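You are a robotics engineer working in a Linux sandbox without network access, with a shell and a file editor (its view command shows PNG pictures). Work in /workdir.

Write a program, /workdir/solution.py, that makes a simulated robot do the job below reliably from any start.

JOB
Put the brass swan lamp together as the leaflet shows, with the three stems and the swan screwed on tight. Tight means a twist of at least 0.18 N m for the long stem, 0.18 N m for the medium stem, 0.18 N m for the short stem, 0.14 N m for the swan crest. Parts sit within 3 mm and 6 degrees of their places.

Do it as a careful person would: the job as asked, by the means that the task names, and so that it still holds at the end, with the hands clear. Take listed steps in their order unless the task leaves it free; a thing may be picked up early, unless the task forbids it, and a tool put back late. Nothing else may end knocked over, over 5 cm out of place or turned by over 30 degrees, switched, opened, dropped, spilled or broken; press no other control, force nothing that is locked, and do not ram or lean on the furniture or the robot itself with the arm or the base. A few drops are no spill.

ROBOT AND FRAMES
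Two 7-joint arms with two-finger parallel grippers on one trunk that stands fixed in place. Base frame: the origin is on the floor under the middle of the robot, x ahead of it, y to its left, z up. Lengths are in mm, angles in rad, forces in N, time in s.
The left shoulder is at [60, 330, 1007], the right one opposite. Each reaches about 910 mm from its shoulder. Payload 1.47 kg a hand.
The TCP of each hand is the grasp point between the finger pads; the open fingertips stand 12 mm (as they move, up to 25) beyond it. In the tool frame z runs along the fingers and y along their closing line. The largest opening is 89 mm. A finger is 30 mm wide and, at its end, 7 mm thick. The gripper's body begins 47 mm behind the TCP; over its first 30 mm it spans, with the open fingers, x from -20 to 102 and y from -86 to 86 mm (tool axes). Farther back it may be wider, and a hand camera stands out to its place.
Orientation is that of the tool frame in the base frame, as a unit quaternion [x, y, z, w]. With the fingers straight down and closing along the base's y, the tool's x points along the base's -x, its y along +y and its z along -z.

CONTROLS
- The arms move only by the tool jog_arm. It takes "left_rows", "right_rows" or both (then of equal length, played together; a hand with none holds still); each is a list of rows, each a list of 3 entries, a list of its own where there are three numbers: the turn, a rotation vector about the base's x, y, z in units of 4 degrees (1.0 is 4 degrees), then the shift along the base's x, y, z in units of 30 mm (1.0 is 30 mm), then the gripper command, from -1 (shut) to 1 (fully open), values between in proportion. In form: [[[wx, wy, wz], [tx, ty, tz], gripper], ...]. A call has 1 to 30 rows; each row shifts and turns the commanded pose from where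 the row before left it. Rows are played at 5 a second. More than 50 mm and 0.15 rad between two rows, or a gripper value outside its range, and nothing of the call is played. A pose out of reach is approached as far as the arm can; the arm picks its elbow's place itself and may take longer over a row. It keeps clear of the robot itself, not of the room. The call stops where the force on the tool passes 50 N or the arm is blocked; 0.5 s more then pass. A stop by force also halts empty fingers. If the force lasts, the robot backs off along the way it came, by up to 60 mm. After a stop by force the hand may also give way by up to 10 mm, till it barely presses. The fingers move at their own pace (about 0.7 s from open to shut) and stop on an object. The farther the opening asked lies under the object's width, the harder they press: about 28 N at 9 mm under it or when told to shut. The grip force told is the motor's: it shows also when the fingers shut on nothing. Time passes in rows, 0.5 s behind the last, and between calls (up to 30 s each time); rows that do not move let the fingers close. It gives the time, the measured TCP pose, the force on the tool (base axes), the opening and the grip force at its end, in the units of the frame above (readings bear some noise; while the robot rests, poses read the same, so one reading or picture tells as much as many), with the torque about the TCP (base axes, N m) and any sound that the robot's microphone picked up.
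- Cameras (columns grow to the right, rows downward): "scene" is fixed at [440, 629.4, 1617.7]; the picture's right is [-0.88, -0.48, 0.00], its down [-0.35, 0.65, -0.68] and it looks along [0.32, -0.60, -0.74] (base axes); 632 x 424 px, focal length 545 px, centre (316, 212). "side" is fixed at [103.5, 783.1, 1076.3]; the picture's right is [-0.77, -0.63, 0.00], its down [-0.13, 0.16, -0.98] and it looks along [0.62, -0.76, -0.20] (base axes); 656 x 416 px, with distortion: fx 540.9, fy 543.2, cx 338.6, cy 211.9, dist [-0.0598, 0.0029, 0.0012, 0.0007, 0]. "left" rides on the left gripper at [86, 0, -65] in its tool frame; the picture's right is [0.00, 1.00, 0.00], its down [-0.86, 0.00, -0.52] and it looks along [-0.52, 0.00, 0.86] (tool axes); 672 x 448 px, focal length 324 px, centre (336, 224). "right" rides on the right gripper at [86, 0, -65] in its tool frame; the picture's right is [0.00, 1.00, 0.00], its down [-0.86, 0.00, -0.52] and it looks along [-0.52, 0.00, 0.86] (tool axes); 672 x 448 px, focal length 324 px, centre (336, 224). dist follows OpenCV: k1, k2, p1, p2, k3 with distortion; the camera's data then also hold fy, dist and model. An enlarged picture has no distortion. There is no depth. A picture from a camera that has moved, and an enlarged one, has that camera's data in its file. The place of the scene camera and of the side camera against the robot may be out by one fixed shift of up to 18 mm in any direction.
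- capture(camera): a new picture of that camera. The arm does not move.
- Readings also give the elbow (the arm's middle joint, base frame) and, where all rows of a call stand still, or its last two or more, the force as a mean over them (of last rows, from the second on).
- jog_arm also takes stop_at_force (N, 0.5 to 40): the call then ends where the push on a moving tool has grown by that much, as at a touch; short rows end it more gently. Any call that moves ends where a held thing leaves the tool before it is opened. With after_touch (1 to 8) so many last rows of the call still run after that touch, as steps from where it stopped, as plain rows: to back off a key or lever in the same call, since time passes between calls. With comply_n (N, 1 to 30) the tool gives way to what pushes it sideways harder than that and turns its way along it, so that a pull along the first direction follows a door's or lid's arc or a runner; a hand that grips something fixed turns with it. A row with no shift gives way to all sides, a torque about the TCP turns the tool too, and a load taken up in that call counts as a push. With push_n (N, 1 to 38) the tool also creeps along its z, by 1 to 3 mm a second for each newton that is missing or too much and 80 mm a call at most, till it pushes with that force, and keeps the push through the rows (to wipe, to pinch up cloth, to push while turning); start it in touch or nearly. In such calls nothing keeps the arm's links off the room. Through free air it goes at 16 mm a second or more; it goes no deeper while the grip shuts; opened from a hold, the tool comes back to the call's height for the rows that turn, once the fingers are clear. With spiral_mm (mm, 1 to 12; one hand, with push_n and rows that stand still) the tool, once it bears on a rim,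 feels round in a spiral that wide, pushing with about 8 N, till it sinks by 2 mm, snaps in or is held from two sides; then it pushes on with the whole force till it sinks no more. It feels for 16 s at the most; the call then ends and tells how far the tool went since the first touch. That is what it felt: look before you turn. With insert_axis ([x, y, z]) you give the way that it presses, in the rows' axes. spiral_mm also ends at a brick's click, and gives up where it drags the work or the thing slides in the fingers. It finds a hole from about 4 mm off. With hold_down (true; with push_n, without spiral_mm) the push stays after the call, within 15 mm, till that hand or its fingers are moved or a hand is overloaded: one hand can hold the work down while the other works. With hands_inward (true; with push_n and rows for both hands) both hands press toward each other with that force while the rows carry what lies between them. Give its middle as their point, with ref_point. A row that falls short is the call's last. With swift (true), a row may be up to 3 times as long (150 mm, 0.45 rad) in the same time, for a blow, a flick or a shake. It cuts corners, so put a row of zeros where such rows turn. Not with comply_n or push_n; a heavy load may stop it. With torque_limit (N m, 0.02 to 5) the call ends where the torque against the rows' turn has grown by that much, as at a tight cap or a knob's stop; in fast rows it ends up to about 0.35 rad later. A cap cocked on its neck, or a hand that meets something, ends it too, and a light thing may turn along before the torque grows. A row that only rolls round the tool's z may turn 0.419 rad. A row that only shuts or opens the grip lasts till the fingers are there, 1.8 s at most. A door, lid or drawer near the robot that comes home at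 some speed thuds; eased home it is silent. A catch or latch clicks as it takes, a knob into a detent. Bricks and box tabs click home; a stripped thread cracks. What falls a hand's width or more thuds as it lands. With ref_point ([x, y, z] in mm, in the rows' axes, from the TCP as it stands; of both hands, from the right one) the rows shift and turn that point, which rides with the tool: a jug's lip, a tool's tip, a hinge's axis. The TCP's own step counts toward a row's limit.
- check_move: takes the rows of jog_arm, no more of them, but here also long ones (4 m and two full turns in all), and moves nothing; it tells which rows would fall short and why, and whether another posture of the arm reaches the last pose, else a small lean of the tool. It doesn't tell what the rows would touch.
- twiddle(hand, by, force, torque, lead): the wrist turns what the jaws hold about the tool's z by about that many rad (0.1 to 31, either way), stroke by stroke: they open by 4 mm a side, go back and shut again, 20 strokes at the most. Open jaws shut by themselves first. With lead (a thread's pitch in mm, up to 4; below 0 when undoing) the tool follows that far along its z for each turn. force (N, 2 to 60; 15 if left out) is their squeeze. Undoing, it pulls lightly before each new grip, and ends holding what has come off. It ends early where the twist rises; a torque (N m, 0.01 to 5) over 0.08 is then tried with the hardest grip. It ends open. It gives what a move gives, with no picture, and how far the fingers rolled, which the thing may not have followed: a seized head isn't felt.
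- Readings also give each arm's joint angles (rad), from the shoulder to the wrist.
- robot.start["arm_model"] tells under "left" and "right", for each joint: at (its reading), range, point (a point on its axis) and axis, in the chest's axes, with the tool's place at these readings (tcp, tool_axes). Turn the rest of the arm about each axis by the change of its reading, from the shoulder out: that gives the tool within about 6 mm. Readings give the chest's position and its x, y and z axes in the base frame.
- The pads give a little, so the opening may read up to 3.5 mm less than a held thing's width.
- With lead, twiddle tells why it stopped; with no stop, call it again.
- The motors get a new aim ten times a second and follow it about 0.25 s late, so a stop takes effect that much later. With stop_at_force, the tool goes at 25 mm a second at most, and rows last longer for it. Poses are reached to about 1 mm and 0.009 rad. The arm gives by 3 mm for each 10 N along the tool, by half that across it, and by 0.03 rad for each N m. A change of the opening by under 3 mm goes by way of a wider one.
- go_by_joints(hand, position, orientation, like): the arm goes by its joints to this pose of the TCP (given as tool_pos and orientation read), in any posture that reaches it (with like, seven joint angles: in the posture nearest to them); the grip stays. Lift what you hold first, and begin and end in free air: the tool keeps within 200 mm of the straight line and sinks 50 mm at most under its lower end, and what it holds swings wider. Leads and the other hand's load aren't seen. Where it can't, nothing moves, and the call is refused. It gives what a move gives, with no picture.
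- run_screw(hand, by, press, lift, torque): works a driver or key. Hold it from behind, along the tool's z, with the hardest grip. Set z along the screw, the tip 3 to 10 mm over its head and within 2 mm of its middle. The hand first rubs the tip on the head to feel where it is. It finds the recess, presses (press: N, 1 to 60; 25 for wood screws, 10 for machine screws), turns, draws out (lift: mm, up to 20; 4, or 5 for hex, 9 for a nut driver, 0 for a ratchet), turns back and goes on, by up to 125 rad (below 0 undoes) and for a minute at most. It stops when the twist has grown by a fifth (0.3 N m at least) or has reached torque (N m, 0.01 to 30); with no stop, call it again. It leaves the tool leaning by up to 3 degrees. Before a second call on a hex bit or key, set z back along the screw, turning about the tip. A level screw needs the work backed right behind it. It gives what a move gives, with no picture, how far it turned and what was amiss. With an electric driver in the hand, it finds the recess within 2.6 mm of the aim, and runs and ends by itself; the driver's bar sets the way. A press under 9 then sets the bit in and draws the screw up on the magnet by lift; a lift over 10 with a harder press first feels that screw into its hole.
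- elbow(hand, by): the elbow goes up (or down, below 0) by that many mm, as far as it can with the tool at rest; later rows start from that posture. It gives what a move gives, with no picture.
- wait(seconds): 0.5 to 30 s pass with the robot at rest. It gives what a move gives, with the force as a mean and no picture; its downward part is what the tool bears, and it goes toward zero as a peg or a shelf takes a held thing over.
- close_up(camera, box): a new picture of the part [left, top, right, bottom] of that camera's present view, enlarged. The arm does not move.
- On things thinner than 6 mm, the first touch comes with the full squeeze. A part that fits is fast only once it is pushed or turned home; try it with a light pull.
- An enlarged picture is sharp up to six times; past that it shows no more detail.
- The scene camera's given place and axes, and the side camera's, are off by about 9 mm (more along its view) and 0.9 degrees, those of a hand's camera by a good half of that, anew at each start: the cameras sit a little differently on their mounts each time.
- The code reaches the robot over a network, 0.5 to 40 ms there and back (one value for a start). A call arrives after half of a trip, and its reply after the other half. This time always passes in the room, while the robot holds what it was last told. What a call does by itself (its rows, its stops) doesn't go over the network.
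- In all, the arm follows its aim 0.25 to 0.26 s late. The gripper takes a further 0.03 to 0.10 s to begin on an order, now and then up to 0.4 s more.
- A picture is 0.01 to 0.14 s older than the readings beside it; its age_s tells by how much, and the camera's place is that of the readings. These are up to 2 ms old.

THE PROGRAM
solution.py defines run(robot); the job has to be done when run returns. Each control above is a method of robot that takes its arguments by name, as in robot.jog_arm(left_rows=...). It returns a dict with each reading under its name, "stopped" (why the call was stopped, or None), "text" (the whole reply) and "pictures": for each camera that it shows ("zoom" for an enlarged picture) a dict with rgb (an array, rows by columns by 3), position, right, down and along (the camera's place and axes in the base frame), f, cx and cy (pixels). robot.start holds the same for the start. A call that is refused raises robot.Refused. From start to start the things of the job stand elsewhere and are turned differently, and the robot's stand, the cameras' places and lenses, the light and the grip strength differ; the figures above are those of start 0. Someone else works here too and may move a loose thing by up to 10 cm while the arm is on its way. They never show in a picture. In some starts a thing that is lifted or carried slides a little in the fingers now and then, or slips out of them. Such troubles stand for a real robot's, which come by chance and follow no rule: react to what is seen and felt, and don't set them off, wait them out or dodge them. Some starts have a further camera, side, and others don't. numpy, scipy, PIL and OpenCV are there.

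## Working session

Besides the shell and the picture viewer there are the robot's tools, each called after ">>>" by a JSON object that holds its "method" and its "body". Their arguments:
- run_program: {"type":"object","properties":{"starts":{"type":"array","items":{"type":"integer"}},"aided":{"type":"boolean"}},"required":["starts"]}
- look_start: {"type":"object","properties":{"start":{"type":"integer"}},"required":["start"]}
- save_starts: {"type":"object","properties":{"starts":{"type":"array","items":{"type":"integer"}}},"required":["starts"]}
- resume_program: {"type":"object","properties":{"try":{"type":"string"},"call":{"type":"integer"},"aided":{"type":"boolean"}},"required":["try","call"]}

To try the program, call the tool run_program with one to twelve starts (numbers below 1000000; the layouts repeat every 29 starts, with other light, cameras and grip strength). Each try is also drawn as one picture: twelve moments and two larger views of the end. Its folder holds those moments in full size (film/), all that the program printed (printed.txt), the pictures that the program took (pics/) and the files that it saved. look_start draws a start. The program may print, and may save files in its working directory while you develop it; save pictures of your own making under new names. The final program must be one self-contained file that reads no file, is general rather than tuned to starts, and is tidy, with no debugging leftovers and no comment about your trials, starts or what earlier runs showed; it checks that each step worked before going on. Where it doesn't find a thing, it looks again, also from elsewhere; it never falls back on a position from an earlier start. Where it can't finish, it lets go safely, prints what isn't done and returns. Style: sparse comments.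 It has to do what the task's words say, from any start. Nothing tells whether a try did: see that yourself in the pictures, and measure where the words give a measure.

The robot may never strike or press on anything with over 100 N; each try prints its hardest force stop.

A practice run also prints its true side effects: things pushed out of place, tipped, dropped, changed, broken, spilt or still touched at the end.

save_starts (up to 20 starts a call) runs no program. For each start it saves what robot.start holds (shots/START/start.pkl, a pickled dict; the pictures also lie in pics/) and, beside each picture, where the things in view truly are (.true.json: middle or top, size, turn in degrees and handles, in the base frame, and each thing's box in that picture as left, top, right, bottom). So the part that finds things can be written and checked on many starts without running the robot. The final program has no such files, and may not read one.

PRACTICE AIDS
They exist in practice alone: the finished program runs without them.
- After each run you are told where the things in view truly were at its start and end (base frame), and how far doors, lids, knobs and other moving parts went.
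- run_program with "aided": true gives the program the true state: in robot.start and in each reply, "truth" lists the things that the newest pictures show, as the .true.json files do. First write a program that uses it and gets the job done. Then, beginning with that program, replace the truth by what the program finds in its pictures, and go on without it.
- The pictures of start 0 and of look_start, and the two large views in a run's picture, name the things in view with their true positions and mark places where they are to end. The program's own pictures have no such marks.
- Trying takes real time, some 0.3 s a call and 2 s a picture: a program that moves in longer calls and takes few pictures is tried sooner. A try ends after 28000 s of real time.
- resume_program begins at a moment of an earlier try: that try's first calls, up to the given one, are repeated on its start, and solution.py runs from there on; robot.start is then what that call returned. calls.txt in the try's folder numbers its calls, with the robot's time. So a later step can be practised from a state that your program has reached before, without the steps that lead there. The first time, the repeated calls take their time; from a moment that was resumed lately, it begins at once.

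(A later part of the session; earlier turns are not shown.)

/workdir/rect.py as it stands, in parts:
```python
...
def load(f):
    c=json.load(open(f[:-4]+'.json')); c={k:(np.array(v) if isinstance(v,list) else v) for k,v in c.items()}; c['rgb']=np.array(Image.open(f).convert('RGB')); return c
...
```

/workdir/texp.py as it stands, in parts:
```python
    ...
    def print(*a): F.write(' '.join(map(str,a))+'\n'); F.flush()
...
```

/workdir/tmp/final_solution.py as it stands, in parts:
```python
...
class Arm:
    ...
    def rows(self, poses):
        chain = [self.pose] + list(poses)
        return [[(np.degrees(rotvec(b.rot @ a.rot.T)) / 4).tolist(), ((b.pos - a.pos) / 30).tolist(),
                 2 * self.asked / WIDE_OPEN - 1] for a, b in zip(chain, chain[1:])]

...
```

```bash
cd /workdir && cat > tmp/tw.py <<'E'
import pickle,sys,numpy as np
N=['lamp foot','long stem','medium stem','short stem','swan crest']
for d in sys.argv[1:]:
    st,L=pickle.load(open(f'runs/{d}/log.pkl','rb')); T={}; print(d)
    for i,(c,k,r) in enumerate(L):
        now={t['name']:t for t in r.get('truth',[])}; T.update(now)
        if c!='jog_arm': continue
        h='left' if 'left_rows' in k else 'right'; rows=k[h+'_rows']
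        tight=len(rows)==3 and abs(rows[0][0][2]+0.286)<0.01
        if tight or ('torque_limit' in k and r['stopped']):
            print(i+1,'T' if tight else 'S',r[h+'_moment'][2],round(np.degrees(r[h+'_joint angles'][6]),1),[ (now[n]['yaw'] if n in now else None) for n in N if T[n]['centre'][2]>850 or n==N[0]])
E
./py tmp/tw.py 028_start114 028_start113
```

```text
028_start114
232 S -0.09 -90.7 [23.0, 58.0]
233 T 0.21 -93.2 [23.0, 55.0]
234 T 0.27 -96.5 [23.0, 52.0]
235 T 0.31 -99.9 [23.0, 51.0]
236 T 0.2 -103.2 [23.0, 50.0]
237 T 0.13 -106.6 [23.0, 50.0]
238 T 0.3 -109.5 [23.0, 50.0]
239 T 0.36 -112.7 [23.0, 48.0]
240 T 0.43 -116.1 [23.0, 45.0]
411 S -0.14 -90.6 [23.0, 45.0, -94.0]
412 T 0.14 -93.4 [23.0, 45.0, -97.0]
413 T 0.18 -96.6 [23.0, 45.0, -100.0]
414 T 0.29 -100.0 [23.0, 45.0, -104.0]
415 T 0.23 -103.3 [23.0, 45.0, -104.0]
416 T 0.13 -106.8 [23.0, 45.0, -104.0]
417 T 0.09 -110.2 [23.0, 45.0, -104.0]
418 T 0.26 -113.2 [23.0, 45.0, -105.0]
419 T 0.25 -116.7 [23.0, 45.0, -106.0]
420 T 0.34 -120.0 [23.0, 44.0, -109.0]
421 T 0.33 -123.2 [23.0, 44.0, -111.0]
598 S -0.08 -94.8 [23.0, 44.0, -111.0, -161.0]
599 T 0.12 -97.8 [23.0, 44.0, -111.0, -164.0]
600 T 0.19 -100.9 [23.0, 44.0, -111.0, -167.0]
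601 T 0.14 -104.6 [23.0, 44.0, -111.0, -170.0]
602 T 0.22 -107.7 [23.0, 44.0, -111.0, -172.0]
603 T 0.21 -111.0 [23.0, 44.0, -111.0, -175.0]
604 T 0.32 -114.2 [23.0, 44.0, -112.0, -178.0]
605 T 0.27 -117.7 [23.0, 44.0, -112.0, -179.0]
606 T 0.31 -120.9 [23.0, 43.0, -113.0, -180.0]
607 T 0.25 -124.6 [23.0, 43.0, -113.0, 180.0]
608 T 0.26 -128.0 [23.0, 43.0, -113.0, 179.0]
609 T 0.27 -131.3 [23.0, 43.0, -113.0, 179.0]
610 T 0.22 -134.5 [23.0, 43.0, -114.0, 178.0]
611 T 0.16 -137.9 [23.0, 43.0, -114.0, 178.0]
612 T 0.15 -141.6 [23.0, 43.0, -114.0, 178.0]
613 T 0.11 -144.9 [23.0, 43.0, -114.0, 178.0]
614 T 0.09 -148.2 [23.0, 43.0, -114.0, 177.0]
615 T 0.08 -152.0 [23.0, 43.0, -114.0, 177.0]
718 S -0.1 -77.7 [23.0, 43.0, -114.0, 177.0, -117.0]
719 T 0.12 -80.6 [23.0, 43.0, -114.0, 177.0, -119.0]
720 T 0.14 -84.0 [23.0, 43.0, -114.0, 177.0, -122.0]
721 T 0.18 -87.1 [23.0, 43.0, -114.0, 177.0, -125.0]
722 T 0.21 -90.7 [23.0, 43.0, -115.0, 177.0, -128.0]
723 T 0.24 -93.9 [23.0, 43.0, -115.0, 176.0, -131.0]
724 T 0.23 -97.3 [23.0, 42.0, -115.0, 176.0, -135.0]
725 T 0.36 -100.4 [23.0, 42.0, -115.0, 175.0, -137.0]
726 T 0.42 -103.7 [23.0, 42.0, -116.0, 172.0, -140.0]
028_start113
266 S -0.15 -104.7 [74.0, 30.0]
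267 T 0.2 -107.2 [74.0, 27.0]
268 T 0.25 -110.4 [74.0, 24.0]
269 T 0.33 -113.5 [74.0, 23.0]
270 T 0.24 -116.8 [74.0, 23.0]
271 T 0.22 -120.2 [74.0, 22.0]
272 T 0.19 -123.3 [74.0, 22.0]
273 T 0.14 -126.7 [74.0, 22.0]
274 T 0.14 -129.8 [74.0, 22.0]
275 T 0.34 -132.7 [74.0, 22.0]
276 T 0.33 -135.8 [74.0, 20.0]
417 S -0.13 87.1 [74.0, 20.0, 74.0]
418 T 0.13 84.5 [74.0, 20.0, 71.0]
419 T 0.2 81.5 [74.0, 20.0, 68.0]
420 T 0.2 78.4 [74.0, 20.0, 66.0]
421 T 0.23 75.0 [74.0, 20.0, 63.0]
422 T 0.21 72.0 [74.0, 20.0, 62.0]
423 T 0.25 68.9 [74.0, 20.0, 61.0]
424 T 0.19 65.5 [74.0, 20.0, 60.0]
425 T 0.19 62.4 [74.0, 20.0, 60.0]
426 T 0.16 59.0 [74.0, 20.0, 60.0]
427 T 0.18 56.1 [74.0, 20.0, 60.0]
428 T 0.11 52.7 [74.0, 19.0, 60.0]
429 T 0.22 49.7 [74.0, 19.0, 60.0]
430 T 0.29 46.6 [74.0, 19.0, 59.0]
431 T 0.22 43.4 [74.0, 19.0, 59.0]
432 T 0.19 39.7 [74.0, 19.0, 59.0]
433 T 0.16 36.3 [74.0, 19.0, 59.0]
434 T 0.18 33.1 [74.0, 19.0, 58.0]
435 T 0.12 29.8 [74.0, 19.0, 58.0]
436 T 0.08 26.5 [74.0, 19.0, 58.0]
437 T 0.24 23.4 [74.0, 19.0, 58.0]
438 T 0.31 20.6 [74.0, 19.0, 58.0]
442 S -0.19 120.2 [74.0, 19.0, 58.0]
443 T 0.24 117.9 [74.0, 19.0, 58.0]
444 T 0.28 114.6 [74.0, 19.0, 57.0]
445 T 0.21 111.2 [74.0, 18.0, 57.0]
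446 T 0.23 108.5 [74.0, 18.0, 57.0]
447 T 0.1 105.0 [74.0, 18.0, 57.0]
448 T 0.13 101.8 [74.0, 18.0, 56.0]
449 T 0.05 98.3 [74.0, 18.0, 56.0]
450 T 0.13 95.3 [74.0, 18.0, 56.0]
451 T 0.25 92.5 [74.0, 18.0, 56.0]
452 T 0.22 89.2 [74.0, 18.0, 56.0]
453 T 0.24 86.1 [74.0, 18.0, 56.0]
454 T 0.18 83.0 [74.0, 18.0, 55.0]
455 T 0.13 80.0 [74.0, 18.0, 55.0]
456 T 0.13 75.8 [74.0, 18.0, 55.0]
457 T 0.04 72.7 [74.0, 18.0, 55.0]
458 T 0.16 69.3 [74.0, 18.0, 55.0]
459 T 0.25 66.6 [74.0, 18.0, 55.0]
460 T 0.23 63.2 [74.0, 17.0, 54.0]
461 T 0.2 59.9 [74.0, 17.0, 54.0]
462 T 0.13 56.7 [74.0, 17.0, 54.0]
463 T 0.14 53.6 [74.0, 17.0, 54.0]
467 S -0.18 117.2 [74.0, 17.0, 54.0]
468 T 0.23 114.7 [74.0, 17.0, 54.0]
469 T 0.29 111.9 [74.0, 17.0, 53.0]
470 T 0.21 108.4 [74.0, 17.0, 53.0]
471 T 0.2 105.4 [74.0, 17.0, 53.0]
472 T 0.19 102.0 [74.0, 17.0, 53.0]
473 T 0.07 98.8 [74.0, 17.0, 53.0]
474 T 0.05 95.7 [74.0, 17.0, 53.0]
475 T 0.16 92.7 [74.0, 17.0, 53.0]
476 T 0.25 89.6 [74.0, 17.0, 52.0]
477 T 0.27 86.5 [74.0, 17.0, 52.0]
478 T 0.23 83.4 [74.0, 16.0, 52.0]
479 T 0.17 80.1 [74.0, 16.0, 52.0]
480 T 0.14 76.6 [74.0, 16.0, 51.0]
481 T 0.11 73.5 [74.0, 16.0, 51.0]
482 T 0.08 69.7 [74.0, 16.0, 51.0]
483 T 0.14 66.8 [74.0, 16.0, 51.0]
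484 T 0.34 63.6 [74.0, 16.0, 51.0]
485 T 0.24 60.6 [74.0, 16.0, 51.0]
486 T 0.22 57.3 [74.0, 16.0, 51.0]
487 T 0.23 54.1 [74.0, 16.0, 50.0]
488 T 0.14 50.7 [74.0, 16.0, 50.0]
683 S -0.07 121.9 [74.0, 16.0, 50.0, 169.0]
684 T 0.15 119.1 [74.0, 16.0, 50.0, 167.0]
685 T 0.13 115.8 [74.0, 16.0, 50.0, 165.0]
686 T 0.07 112.7 [74.0, 16.0, 50.0, 165.0]
687 T 0.15 109.7 [74.0, 16.0, 50.0, 164.0]
688 T 0.17 106.3 [74.0, 16.0, 50.0, 162.0]
689 T 0.21 103.2 [74.0, 15.0, 50.0, 161.0]
690 T 0.2 99.9 [74.0, 15.0, 50.0, 159.0]
691 T 0.18 96.7 [74.0, 15.0, 49.0, 157.0]
692 T 0.21 93.6 [74.0, 15.0, 49.0, 157.0]
693 T 0.15 90.0 [74.0, 15.0, 49.0, 157.0]
694 T 0.1 86.8 [74.0, 15.0, 49.0, 156.0]
695 T 0.13 83.5 [74.0, 15.0, 49.0, 156.0]
696 T 0.09 80.6 [74.0, 15.0, 49.0, 156.0]
697 T 0.01 77.3 [74.0, 15.0, 49.0, 156.0]
698 T -0.02 73.5 [74.0, 15.0, 49.0, 156.0]
699 T 0.04 70.7 [74.0, 15.0, 49.0, 156.0]
700 T 0.18 67.4 [74.0, 15.0, 49.0, 156.0]
701 T 0.18 64.3 [74.0, 15.0, 49.0, 156.0]
702 T 0.21 60.8 [74.0, 15.0, 49.0, 155.0]
703 T 0.14 57.7 [74.0, 15.0, 48.0, 155.0]
704 T 0.16 54.7 [74.0, 15.0, 48.0, 155.0]
708 S -0.11 126.9 [74.0, 15.0, 48.0, 155.0]
709 T 0.06 124.0 [74.0, 15.0, 48.0, 155.0]
710 T 0.06 120.5 [74.0, 15.0, 48.0, 155.0]
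711 T 0.07 117.3 [74.0, 15.0, 48.0, 155.0]
712 T 0.04 114.3 [74.0, 15.0, 48.0, 155.0]
713 T 0.04 110.9 [74.0, 15.0, 48.0, 155.0]
714 T 0.16 108.0 [74.0, 15.0, 48.0, 155.0]
715 T 0.11 104.4 [74.0, 15.0, 48.0, 155.0]
716 T 0.12 101.5 [74.0, 15.0, 48.0, 154.0]
717 T 0.14 98.1 [74.0, 15.0, 48.0, 154.0]
718 T 0.19 95.0 [74.0, 15.0, 48.0, 154.0]
719 T 0.17 91.7 [74.0, 15.0, 48.0, 153.0]
720 T 0.22 88.5 [74.0, 15.0, 48.0, 153.0]
721 T 0.15 85.3 [74.0, 14.0, 48.0, 153.0]
722 T 0.08 82.0 [74.0, 14.0, 47.0, 153.0]
723 T 0.1 78.7 [74.0, 14.0, 47.0, 153.0]
724 T 0.04 75.2 [74.0, 14.0, 47.0, 153.0]
725 T 0.01 72.2 [74.0, 14.0, 47.0, 153.0]
726 T 0.05 68.6 [74.0, 14.0, 47.0, 153.0]
727 T 0.16 65.4 [74.0, 14.0, 47.0, 153.0]
728 T 0.21 62.5 [74.0, 14.0, 47.0, 152.0]
729 T 0.16 59.1 [74.0, 14.0, 47.0, 152.0]
733 S -0.08 127.8 [73.0, 14.0, 47.0, 152.0]
734 T 0.09 125.1 [73.0, 14.0, 47.0, 152.0]
735 T 0.04 121.8 [73.0, 14.0, 47.0, 152.0]
736 T 0.08 118.6 [73.0, 14.0, 47.0, 152.0]
737 T 0.07 115.3 [73.0, 14.0, 47.0, 152.0]
738 T 0.01 112.0 [73.0, 14.0, 47.0, 152.0]
739 T 0.1 108.9 [73.0, 14.0, 47.0, 152.0]
740 T 0.15 105.8 [73.0, 14.0, 47.0, 152.0]
741 T 0.11 102.4 [73.0, 14.0, 47.0, 151.0]
742 T 0.12 99.5 [73.0, 14.0, 47.0, 151.0]
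743 T 0.17 96.3 [73.0, 14.0, 47.0, 151.0]
744 T 0.16 93.0 [73.0, 14.0, 47.0, 151.0]
745 T 0.15 89.7 [73.0, 14.0, 46.0, 150.0]
746 T 0.15 86.3 [73.0, 14.0, 46.0, 150.0]
747 T 0.13 83.1 [73.0, 14.0, 46.0, 150.0]
748 T 0.1 79.7 [73.0, 14.0, 46.0, 150.0]
749 T 0.08 76.4 [73.0, 14.0, 46.0, 150.0]
750 T 0.09 72.8 [73.0, 14.0, 46.0, 150.0]
751 T 0.02 69.7 [73.0, 14.0, 46.0, 150.0]
752 T 0.03 66.5 [73.0, 14.0, 46.0, 150.0]
753 T 0.03 63.4 [73.0, 14.0, 46.0, 150.0]
754 T 0.2 60.3 [73.0, 14.0, 46.0, 149.0]
865 S -0.04 67.8 [73.0, 14.0, 46.0, 149.0, 47.0]
866 T 0.1 64.8 [73.0, 14.0, 46.0, 149.0, 46.0]
867 T 0.15 61.6 [73.0, 14.0, 46.0, 149.0, 42.0]
868 T 0.18 58.3 [73.0, 14.0, 46.0, 149.0, 39.0]
869 T 0.11 54.9 [73.0, 14.0, 46.0, 148.0, 35.0]
870 T 0.22 51.6 [73.0, 13.0, 46.0, 148.0, 32.0]
871 T 0.21 48.5 [73.0, 13.0, 45.0, 148.0, 29.0]
872 T 0.35 45.6 [73.0, 13.0, 45.0, 146.0, 27.0]
873 T 0.38 42.5 [72.0, 12.0, 43.0, 143.0, 24.0]
```

```bash
cd /workdir && cp tmp/final_solution.py solution.py && md5sum solution.py && grep -n "#" solution.py | grep -v -- "-----" ; grep -n "open(\|pickle\|truth\|note\b\|print(\|import " solution.py; tail -5 solution.py
```

```text
27243fe76596e8e21c5c30bd30e7129e  solution.py
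135:# A stretch of a part that the fingers can hold: its width and its lower and upper height.
144:        self.rise = rise  # height of the face that carries the next part
145:        self.bands = [Band(*band) for band in bands]  # all but the first serve only to move the part aside
211:GLOW = 0.3  # pixels by which bright brass looks wider than it is
403:    size = 15 + 3 * len(names)  # the mounts, the level, the parts' places and yaws, each camera's glow
590:        self.load = None          # the held part's name
591:        self.hold = None          # its pose in the tool frame
592:        self.grasp = None         # how the fingers last went round a part
593:        self.exit = None          # the shift that draws the open fingers clear of the part between them
773:# The tool's pose, the band that it holds, the opening that it comes with and the pose that it comes from.
792:        self.board, self.half = None, None  # the felt's middle and half its depth and width
961:        # The half step puts the pads flat on two of the collar's twelve petals.
963:        square = 0 if name == SWAN else None  # the spin that meets the part squarely, unless it is round
1022:# The left hand's first looks at the table: place, yaw and lean. The right hand mirrors them.
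1027:# Distance and slant of the camera, in order of preference.
1032:# How far a fit may move a thing from its guess, along and about the three axes.
1036:EASY_REACH, SCREW_REACH = 590.0, 630.0  # level distances from a shoulder to the lamp
1037:# For screwing: the stretch that lies between the fingers and the opening that clears it.
1041:SNUG, TIGHT, FIRM = 0.12, 0.24, 0.33  # N m: the thread's end is felt, the joint is surely tight, the twist aimed at
1042:SEEN = 0.4  # the share of an outline that shows a thing to be there
1262:        # The camera sees the swan end-on, which tells little about its distance.
1579:        # The fingers slip on a round stem sooner than on the swan, whose twist passes through every joint below.
7:import collections
8:import contextlib
9:import copy
10:import itertools
12:import cv2
13:import numpy as np
14:from scipy.spatial.transform import Rotation
1060:            print("The lamp is assembled and tight.")
1062:            print(f"Stopped: {trouble}. Not done: {', '.join(n for n in ORDER[1:] if n not in self.done)}.")
1075:                print(f"Trying again: {trouble}.")
        return height < 2 and (bool(stopped) or arm.reading("moment")[2] > SNUG)


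def run(robot):
    Job(robot).run()
```

>>> {"method": "run_program", "body": {"starts": [226,228,229,230,231]}}

```text
start 226: the program ran to its end; ended at 1129 s after 736 calls; force stops 0; side effects: none; picture: runs/036_start226/film.png
truly, at the start (base frame, mm): lamp foot middle [656.0, -41.0, 789.0], turned -162.0 degrees; drip dish middle [691.0, 175.0, 767.0], turned -91.0 degrees; lotus collar middle [558.0, 268.0, 764.0], turned -91.0 degrees; five-spout oil bowl middle [676.0, -195.0, 769.0], turned -91.0 degrees; long stem middle [512.0, 142.0, 806.0], turned 51.0 degrees; medium stem middle [780.0, -20.0, 801.0], turned -62.0 degrees; short stem middle [493.0, -106.0, 779.0], turned -85.0 degrees; swan crest middle [716.0, -358.0, 785.0], turned -54.0 degrees; green felt board middle [621.0, -4.0, 753.0], turned -91.0 degrees
truly, at the end (base frame, mm): lamp foot middle [560.0, 6.0, 789.0], turned -167.0 degrees; drip dish middle [560.0, 6.0, 802.0], turned -83.0 degrees; lotus collar middle [560.0, 6.0, 892.0], turned -113.0 degrees; five-spout oil bowl middle [554.0, 5.0, 964.0], turned -80.0 degrees; long stem middle [560.0, 6.0, 859.0], turned 11.0 degrees; medium stem middle [560.0, 6.0, 941.0], turned -97.0 degrees; short stem middle [560.0, 6.0, 996.0], turned -97.0 degrees; swan crest middle [558.0, 5.0, 1036.0], turned 28.0 degrees
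The lamp is assembled and tight.

start 228: the program ran to its end; ended at 1059 s after 707 calls; force stops 0; side effects: none; picture: runs/036_start228/film.png
truly, at the start (base frame, mm): lamp foot middle [615.0, -90.0, 789.0], turned -99.0 degrees; drip dish middle [644.0, 124.0, 767.0], turned -92.0 degrees; lotus collar middle [512.0, 218.0, 764.0], turned -92.0 degrees; five-spout oil bowl middle [628.0, -245.0, 769.0], turned -92.0 degrees; long stem middle [472.0, -58.0, 806.0], turned 37.0 degrees; medium stem middle [470.0, -265.0, 801.0], turned 161.0 degrees; short stem middle [527.0, -307.0, 779.0], turned 82.0 degrees; swan crest middle [694.0, -350.0, 785.0], turned -60.0 degrees; green felt board middle [574.0, -54.0, 753.0], turned -92.0 degrees
truly, at the end (base frame, mm): lamp foot middle [568.0, -33.0, 789.0], turned -99.0 degrees; drip dish middle [568.0, -32.0, 802.0], turned -83.0 degrees; lotus collar middle [568.0, -33.0, 892.0], turned -113.0 degrees; five-spout oil bowl middle [562.0, -33.0, 964.0], turned -91.0 degrees; long stem middle [568.0, -33.0, 859.0], turned 18.0 degrees; medium stem middle [568.0, -33.0, 941.0], turned -164.0 degrees; short stem middle [568.0, -33.0, 996.0], turned 75.0 degrees; swan crest middle [567.0, -34.0, 1036.0], turned 40.0 degrees
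The lamp is assembled and tight.

start 229: the program ran to its end; ended at 1134 s after 749 calls; force stops 0; side effects: none; picture: runs/036_start229/film.png
truly, at the start (base frame, mm): lamp foot middle [586.0, 3.0, 789.0], turned 73.0 degrees; drip dish middle [730.0, 219.0, 767.0], turned -89.0 degrees; lotus collar middle [594.0, 308.0, 764.0], turned -89.0 degrees; five-spout oil bowl middle [728.0, -151.0, 769.0], turned -89.0 degrees; long stem middle [533.0, 326.0, 806.0], turned 50.0 degrees; medium stem middle [511.0, 151.0, 801.0], turned 115.0 degrees; short stem middle [647.0, -208.0, 779.0], turned 130.0 degrees; swan crest middle [670.0, -324.0, 785.0], turned -64.0 degrees
truly, at the end (base frame, mm): lamp foot middle [573.0, 27.0, 789.0], turned 73.0 degrees; drip dish middle [573.0, 27.0, 802.0], turned -98.0 degrees; lotus collar middle [573.0, 27.0, 892.0], turned -113.0 degrees; five-spout oil bowl middle [568.0, 29.0, 964.0], turned -109.0 degrees; long stem middle [573.0, 27.0, 859.0], turned 8.0 degrees; medium stem middle [573.0, 27.0, 941.0], turned 63.0 degrees; short stem middle [573.0, 27.0, 996.0], turned 173.0 degrees; swan crest middle [572.0, 26.0, 1036.0], turned 38.0 degrees
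Trying again: the lotus collar slipped out of the fingers.
Trying again: the oil bowl slipped out of the fingers.
The lamp is assembled and tight.

start 230: the program ran to its end; ended at 1003 s after 654 calls; force stops 0; side effects: none; picture: runs/036_start230/film.png
truly, at the start (base frame, mm): lamp foot middle [494.0, 9.0, 789.0], turned 23.0 degrees; drip dish middle [660.0, 266.0, 767.0], turned -91.0 degrees; lotus collar middle [526.0, 357.0, 764.0], turned -91.0 degrees; five-spout oil bowl middle [652.0, -104.0, 769.0], turned -91.0 degrees; long stem middle [602.0, 385.0, 806.0], turned 108.0 degrees; medium stem middle [741.0, 7.0, 801.0], turned -84.0 degrees; short stem middle [635.0, 123.0, 779.0], turned 155.0 degrees; swan crest middle [442.0, -230.0, 785.0], turned -127.0 degrees; green felt board middle [594.0, 87.0, 753.0], turned -91.0 degrees
truly, at the end (base frame, mm): lamp foot middle [493.0, 9.0, 789.0], turned 22.0 degrees; drip dish middle [493.0, 9.0, 802.0], turned -100.0 degrees; lotus collar middle [493.0, 9.0, 892.0], turned -143.0 degrees; five-spout oil bowl middle [487.0, 8.0, 964.0], turned -92.0 degrees; long stem middle [493.0, 9.0, 859.0], turned 25.0 degrees; medium stem middle [493.0, 9.0, 941.0], turned -132.0 degrees; short stem middle [493.0, 9.0, 996.0], turned 107.0 degrees; swan crest middle [494.0, 10.0, 1036.0], turned -140.0 degrees
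The lamp is assembled and tight.

start 231: the program ran to its end; ended at 1131 s after 725 calls; force stops 0; side effects: none; picture: runs/036_start231/film.png
truly, at the start (base frame, mm): lamp foot middle [645.0, 49.0, 789.0], turned -117.0 degrees; drip dish middle [679.0, 248.0, 767.0], turned -89.0 degrees; lotus collar middle [543.0, 336.0, 764.0], turned -89.0 degrees; five-spout oil bowl middle [679.0, -122.0, 769.0], turned -89.0 degrees; long stem middle [569.0, 280.0, 806.0], turned 9.0 degrees; medium stem middle [582.0, 198.0, 801.0], turned 114.0 degrees; short stem middle [511.0, -8.0, 779.0], turned 169.0 degrees; swan crest middle [468.0, -154.0, 785.0], turned 160.0 degrees; green felt board middle [617.0, 67.0, 753.0], turned -89.0 degrees
truly, at the end (base frame, mm): lamp foot middle [522.0, 96.0, 789.0], turned -123.0 degrees; drip dish middle [523.0, 97.0, 802.0], turned -169.0 degrees; lotus collar middle [523.0, 96.0, 892.0], turned -113.0 degrees; five-spout oil bowl middle [517.0, 97.0, 964.0], turned -108.0 degrees; long stem middle [522.0, 96.0, 859.0], turned 21.0 degrees; medium stem middle [522.0, 96.0, 941.0], turned 10.0 degrees; short stem middle [522.0, 96.0, 996.0], turned 62.0 degrees; swan crest middle [524.0, 96.0, 1036.0], turned 159.0 degrees
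Trying again: the drip dish is no longer where it was.
The lamp is assembled and tight.
```

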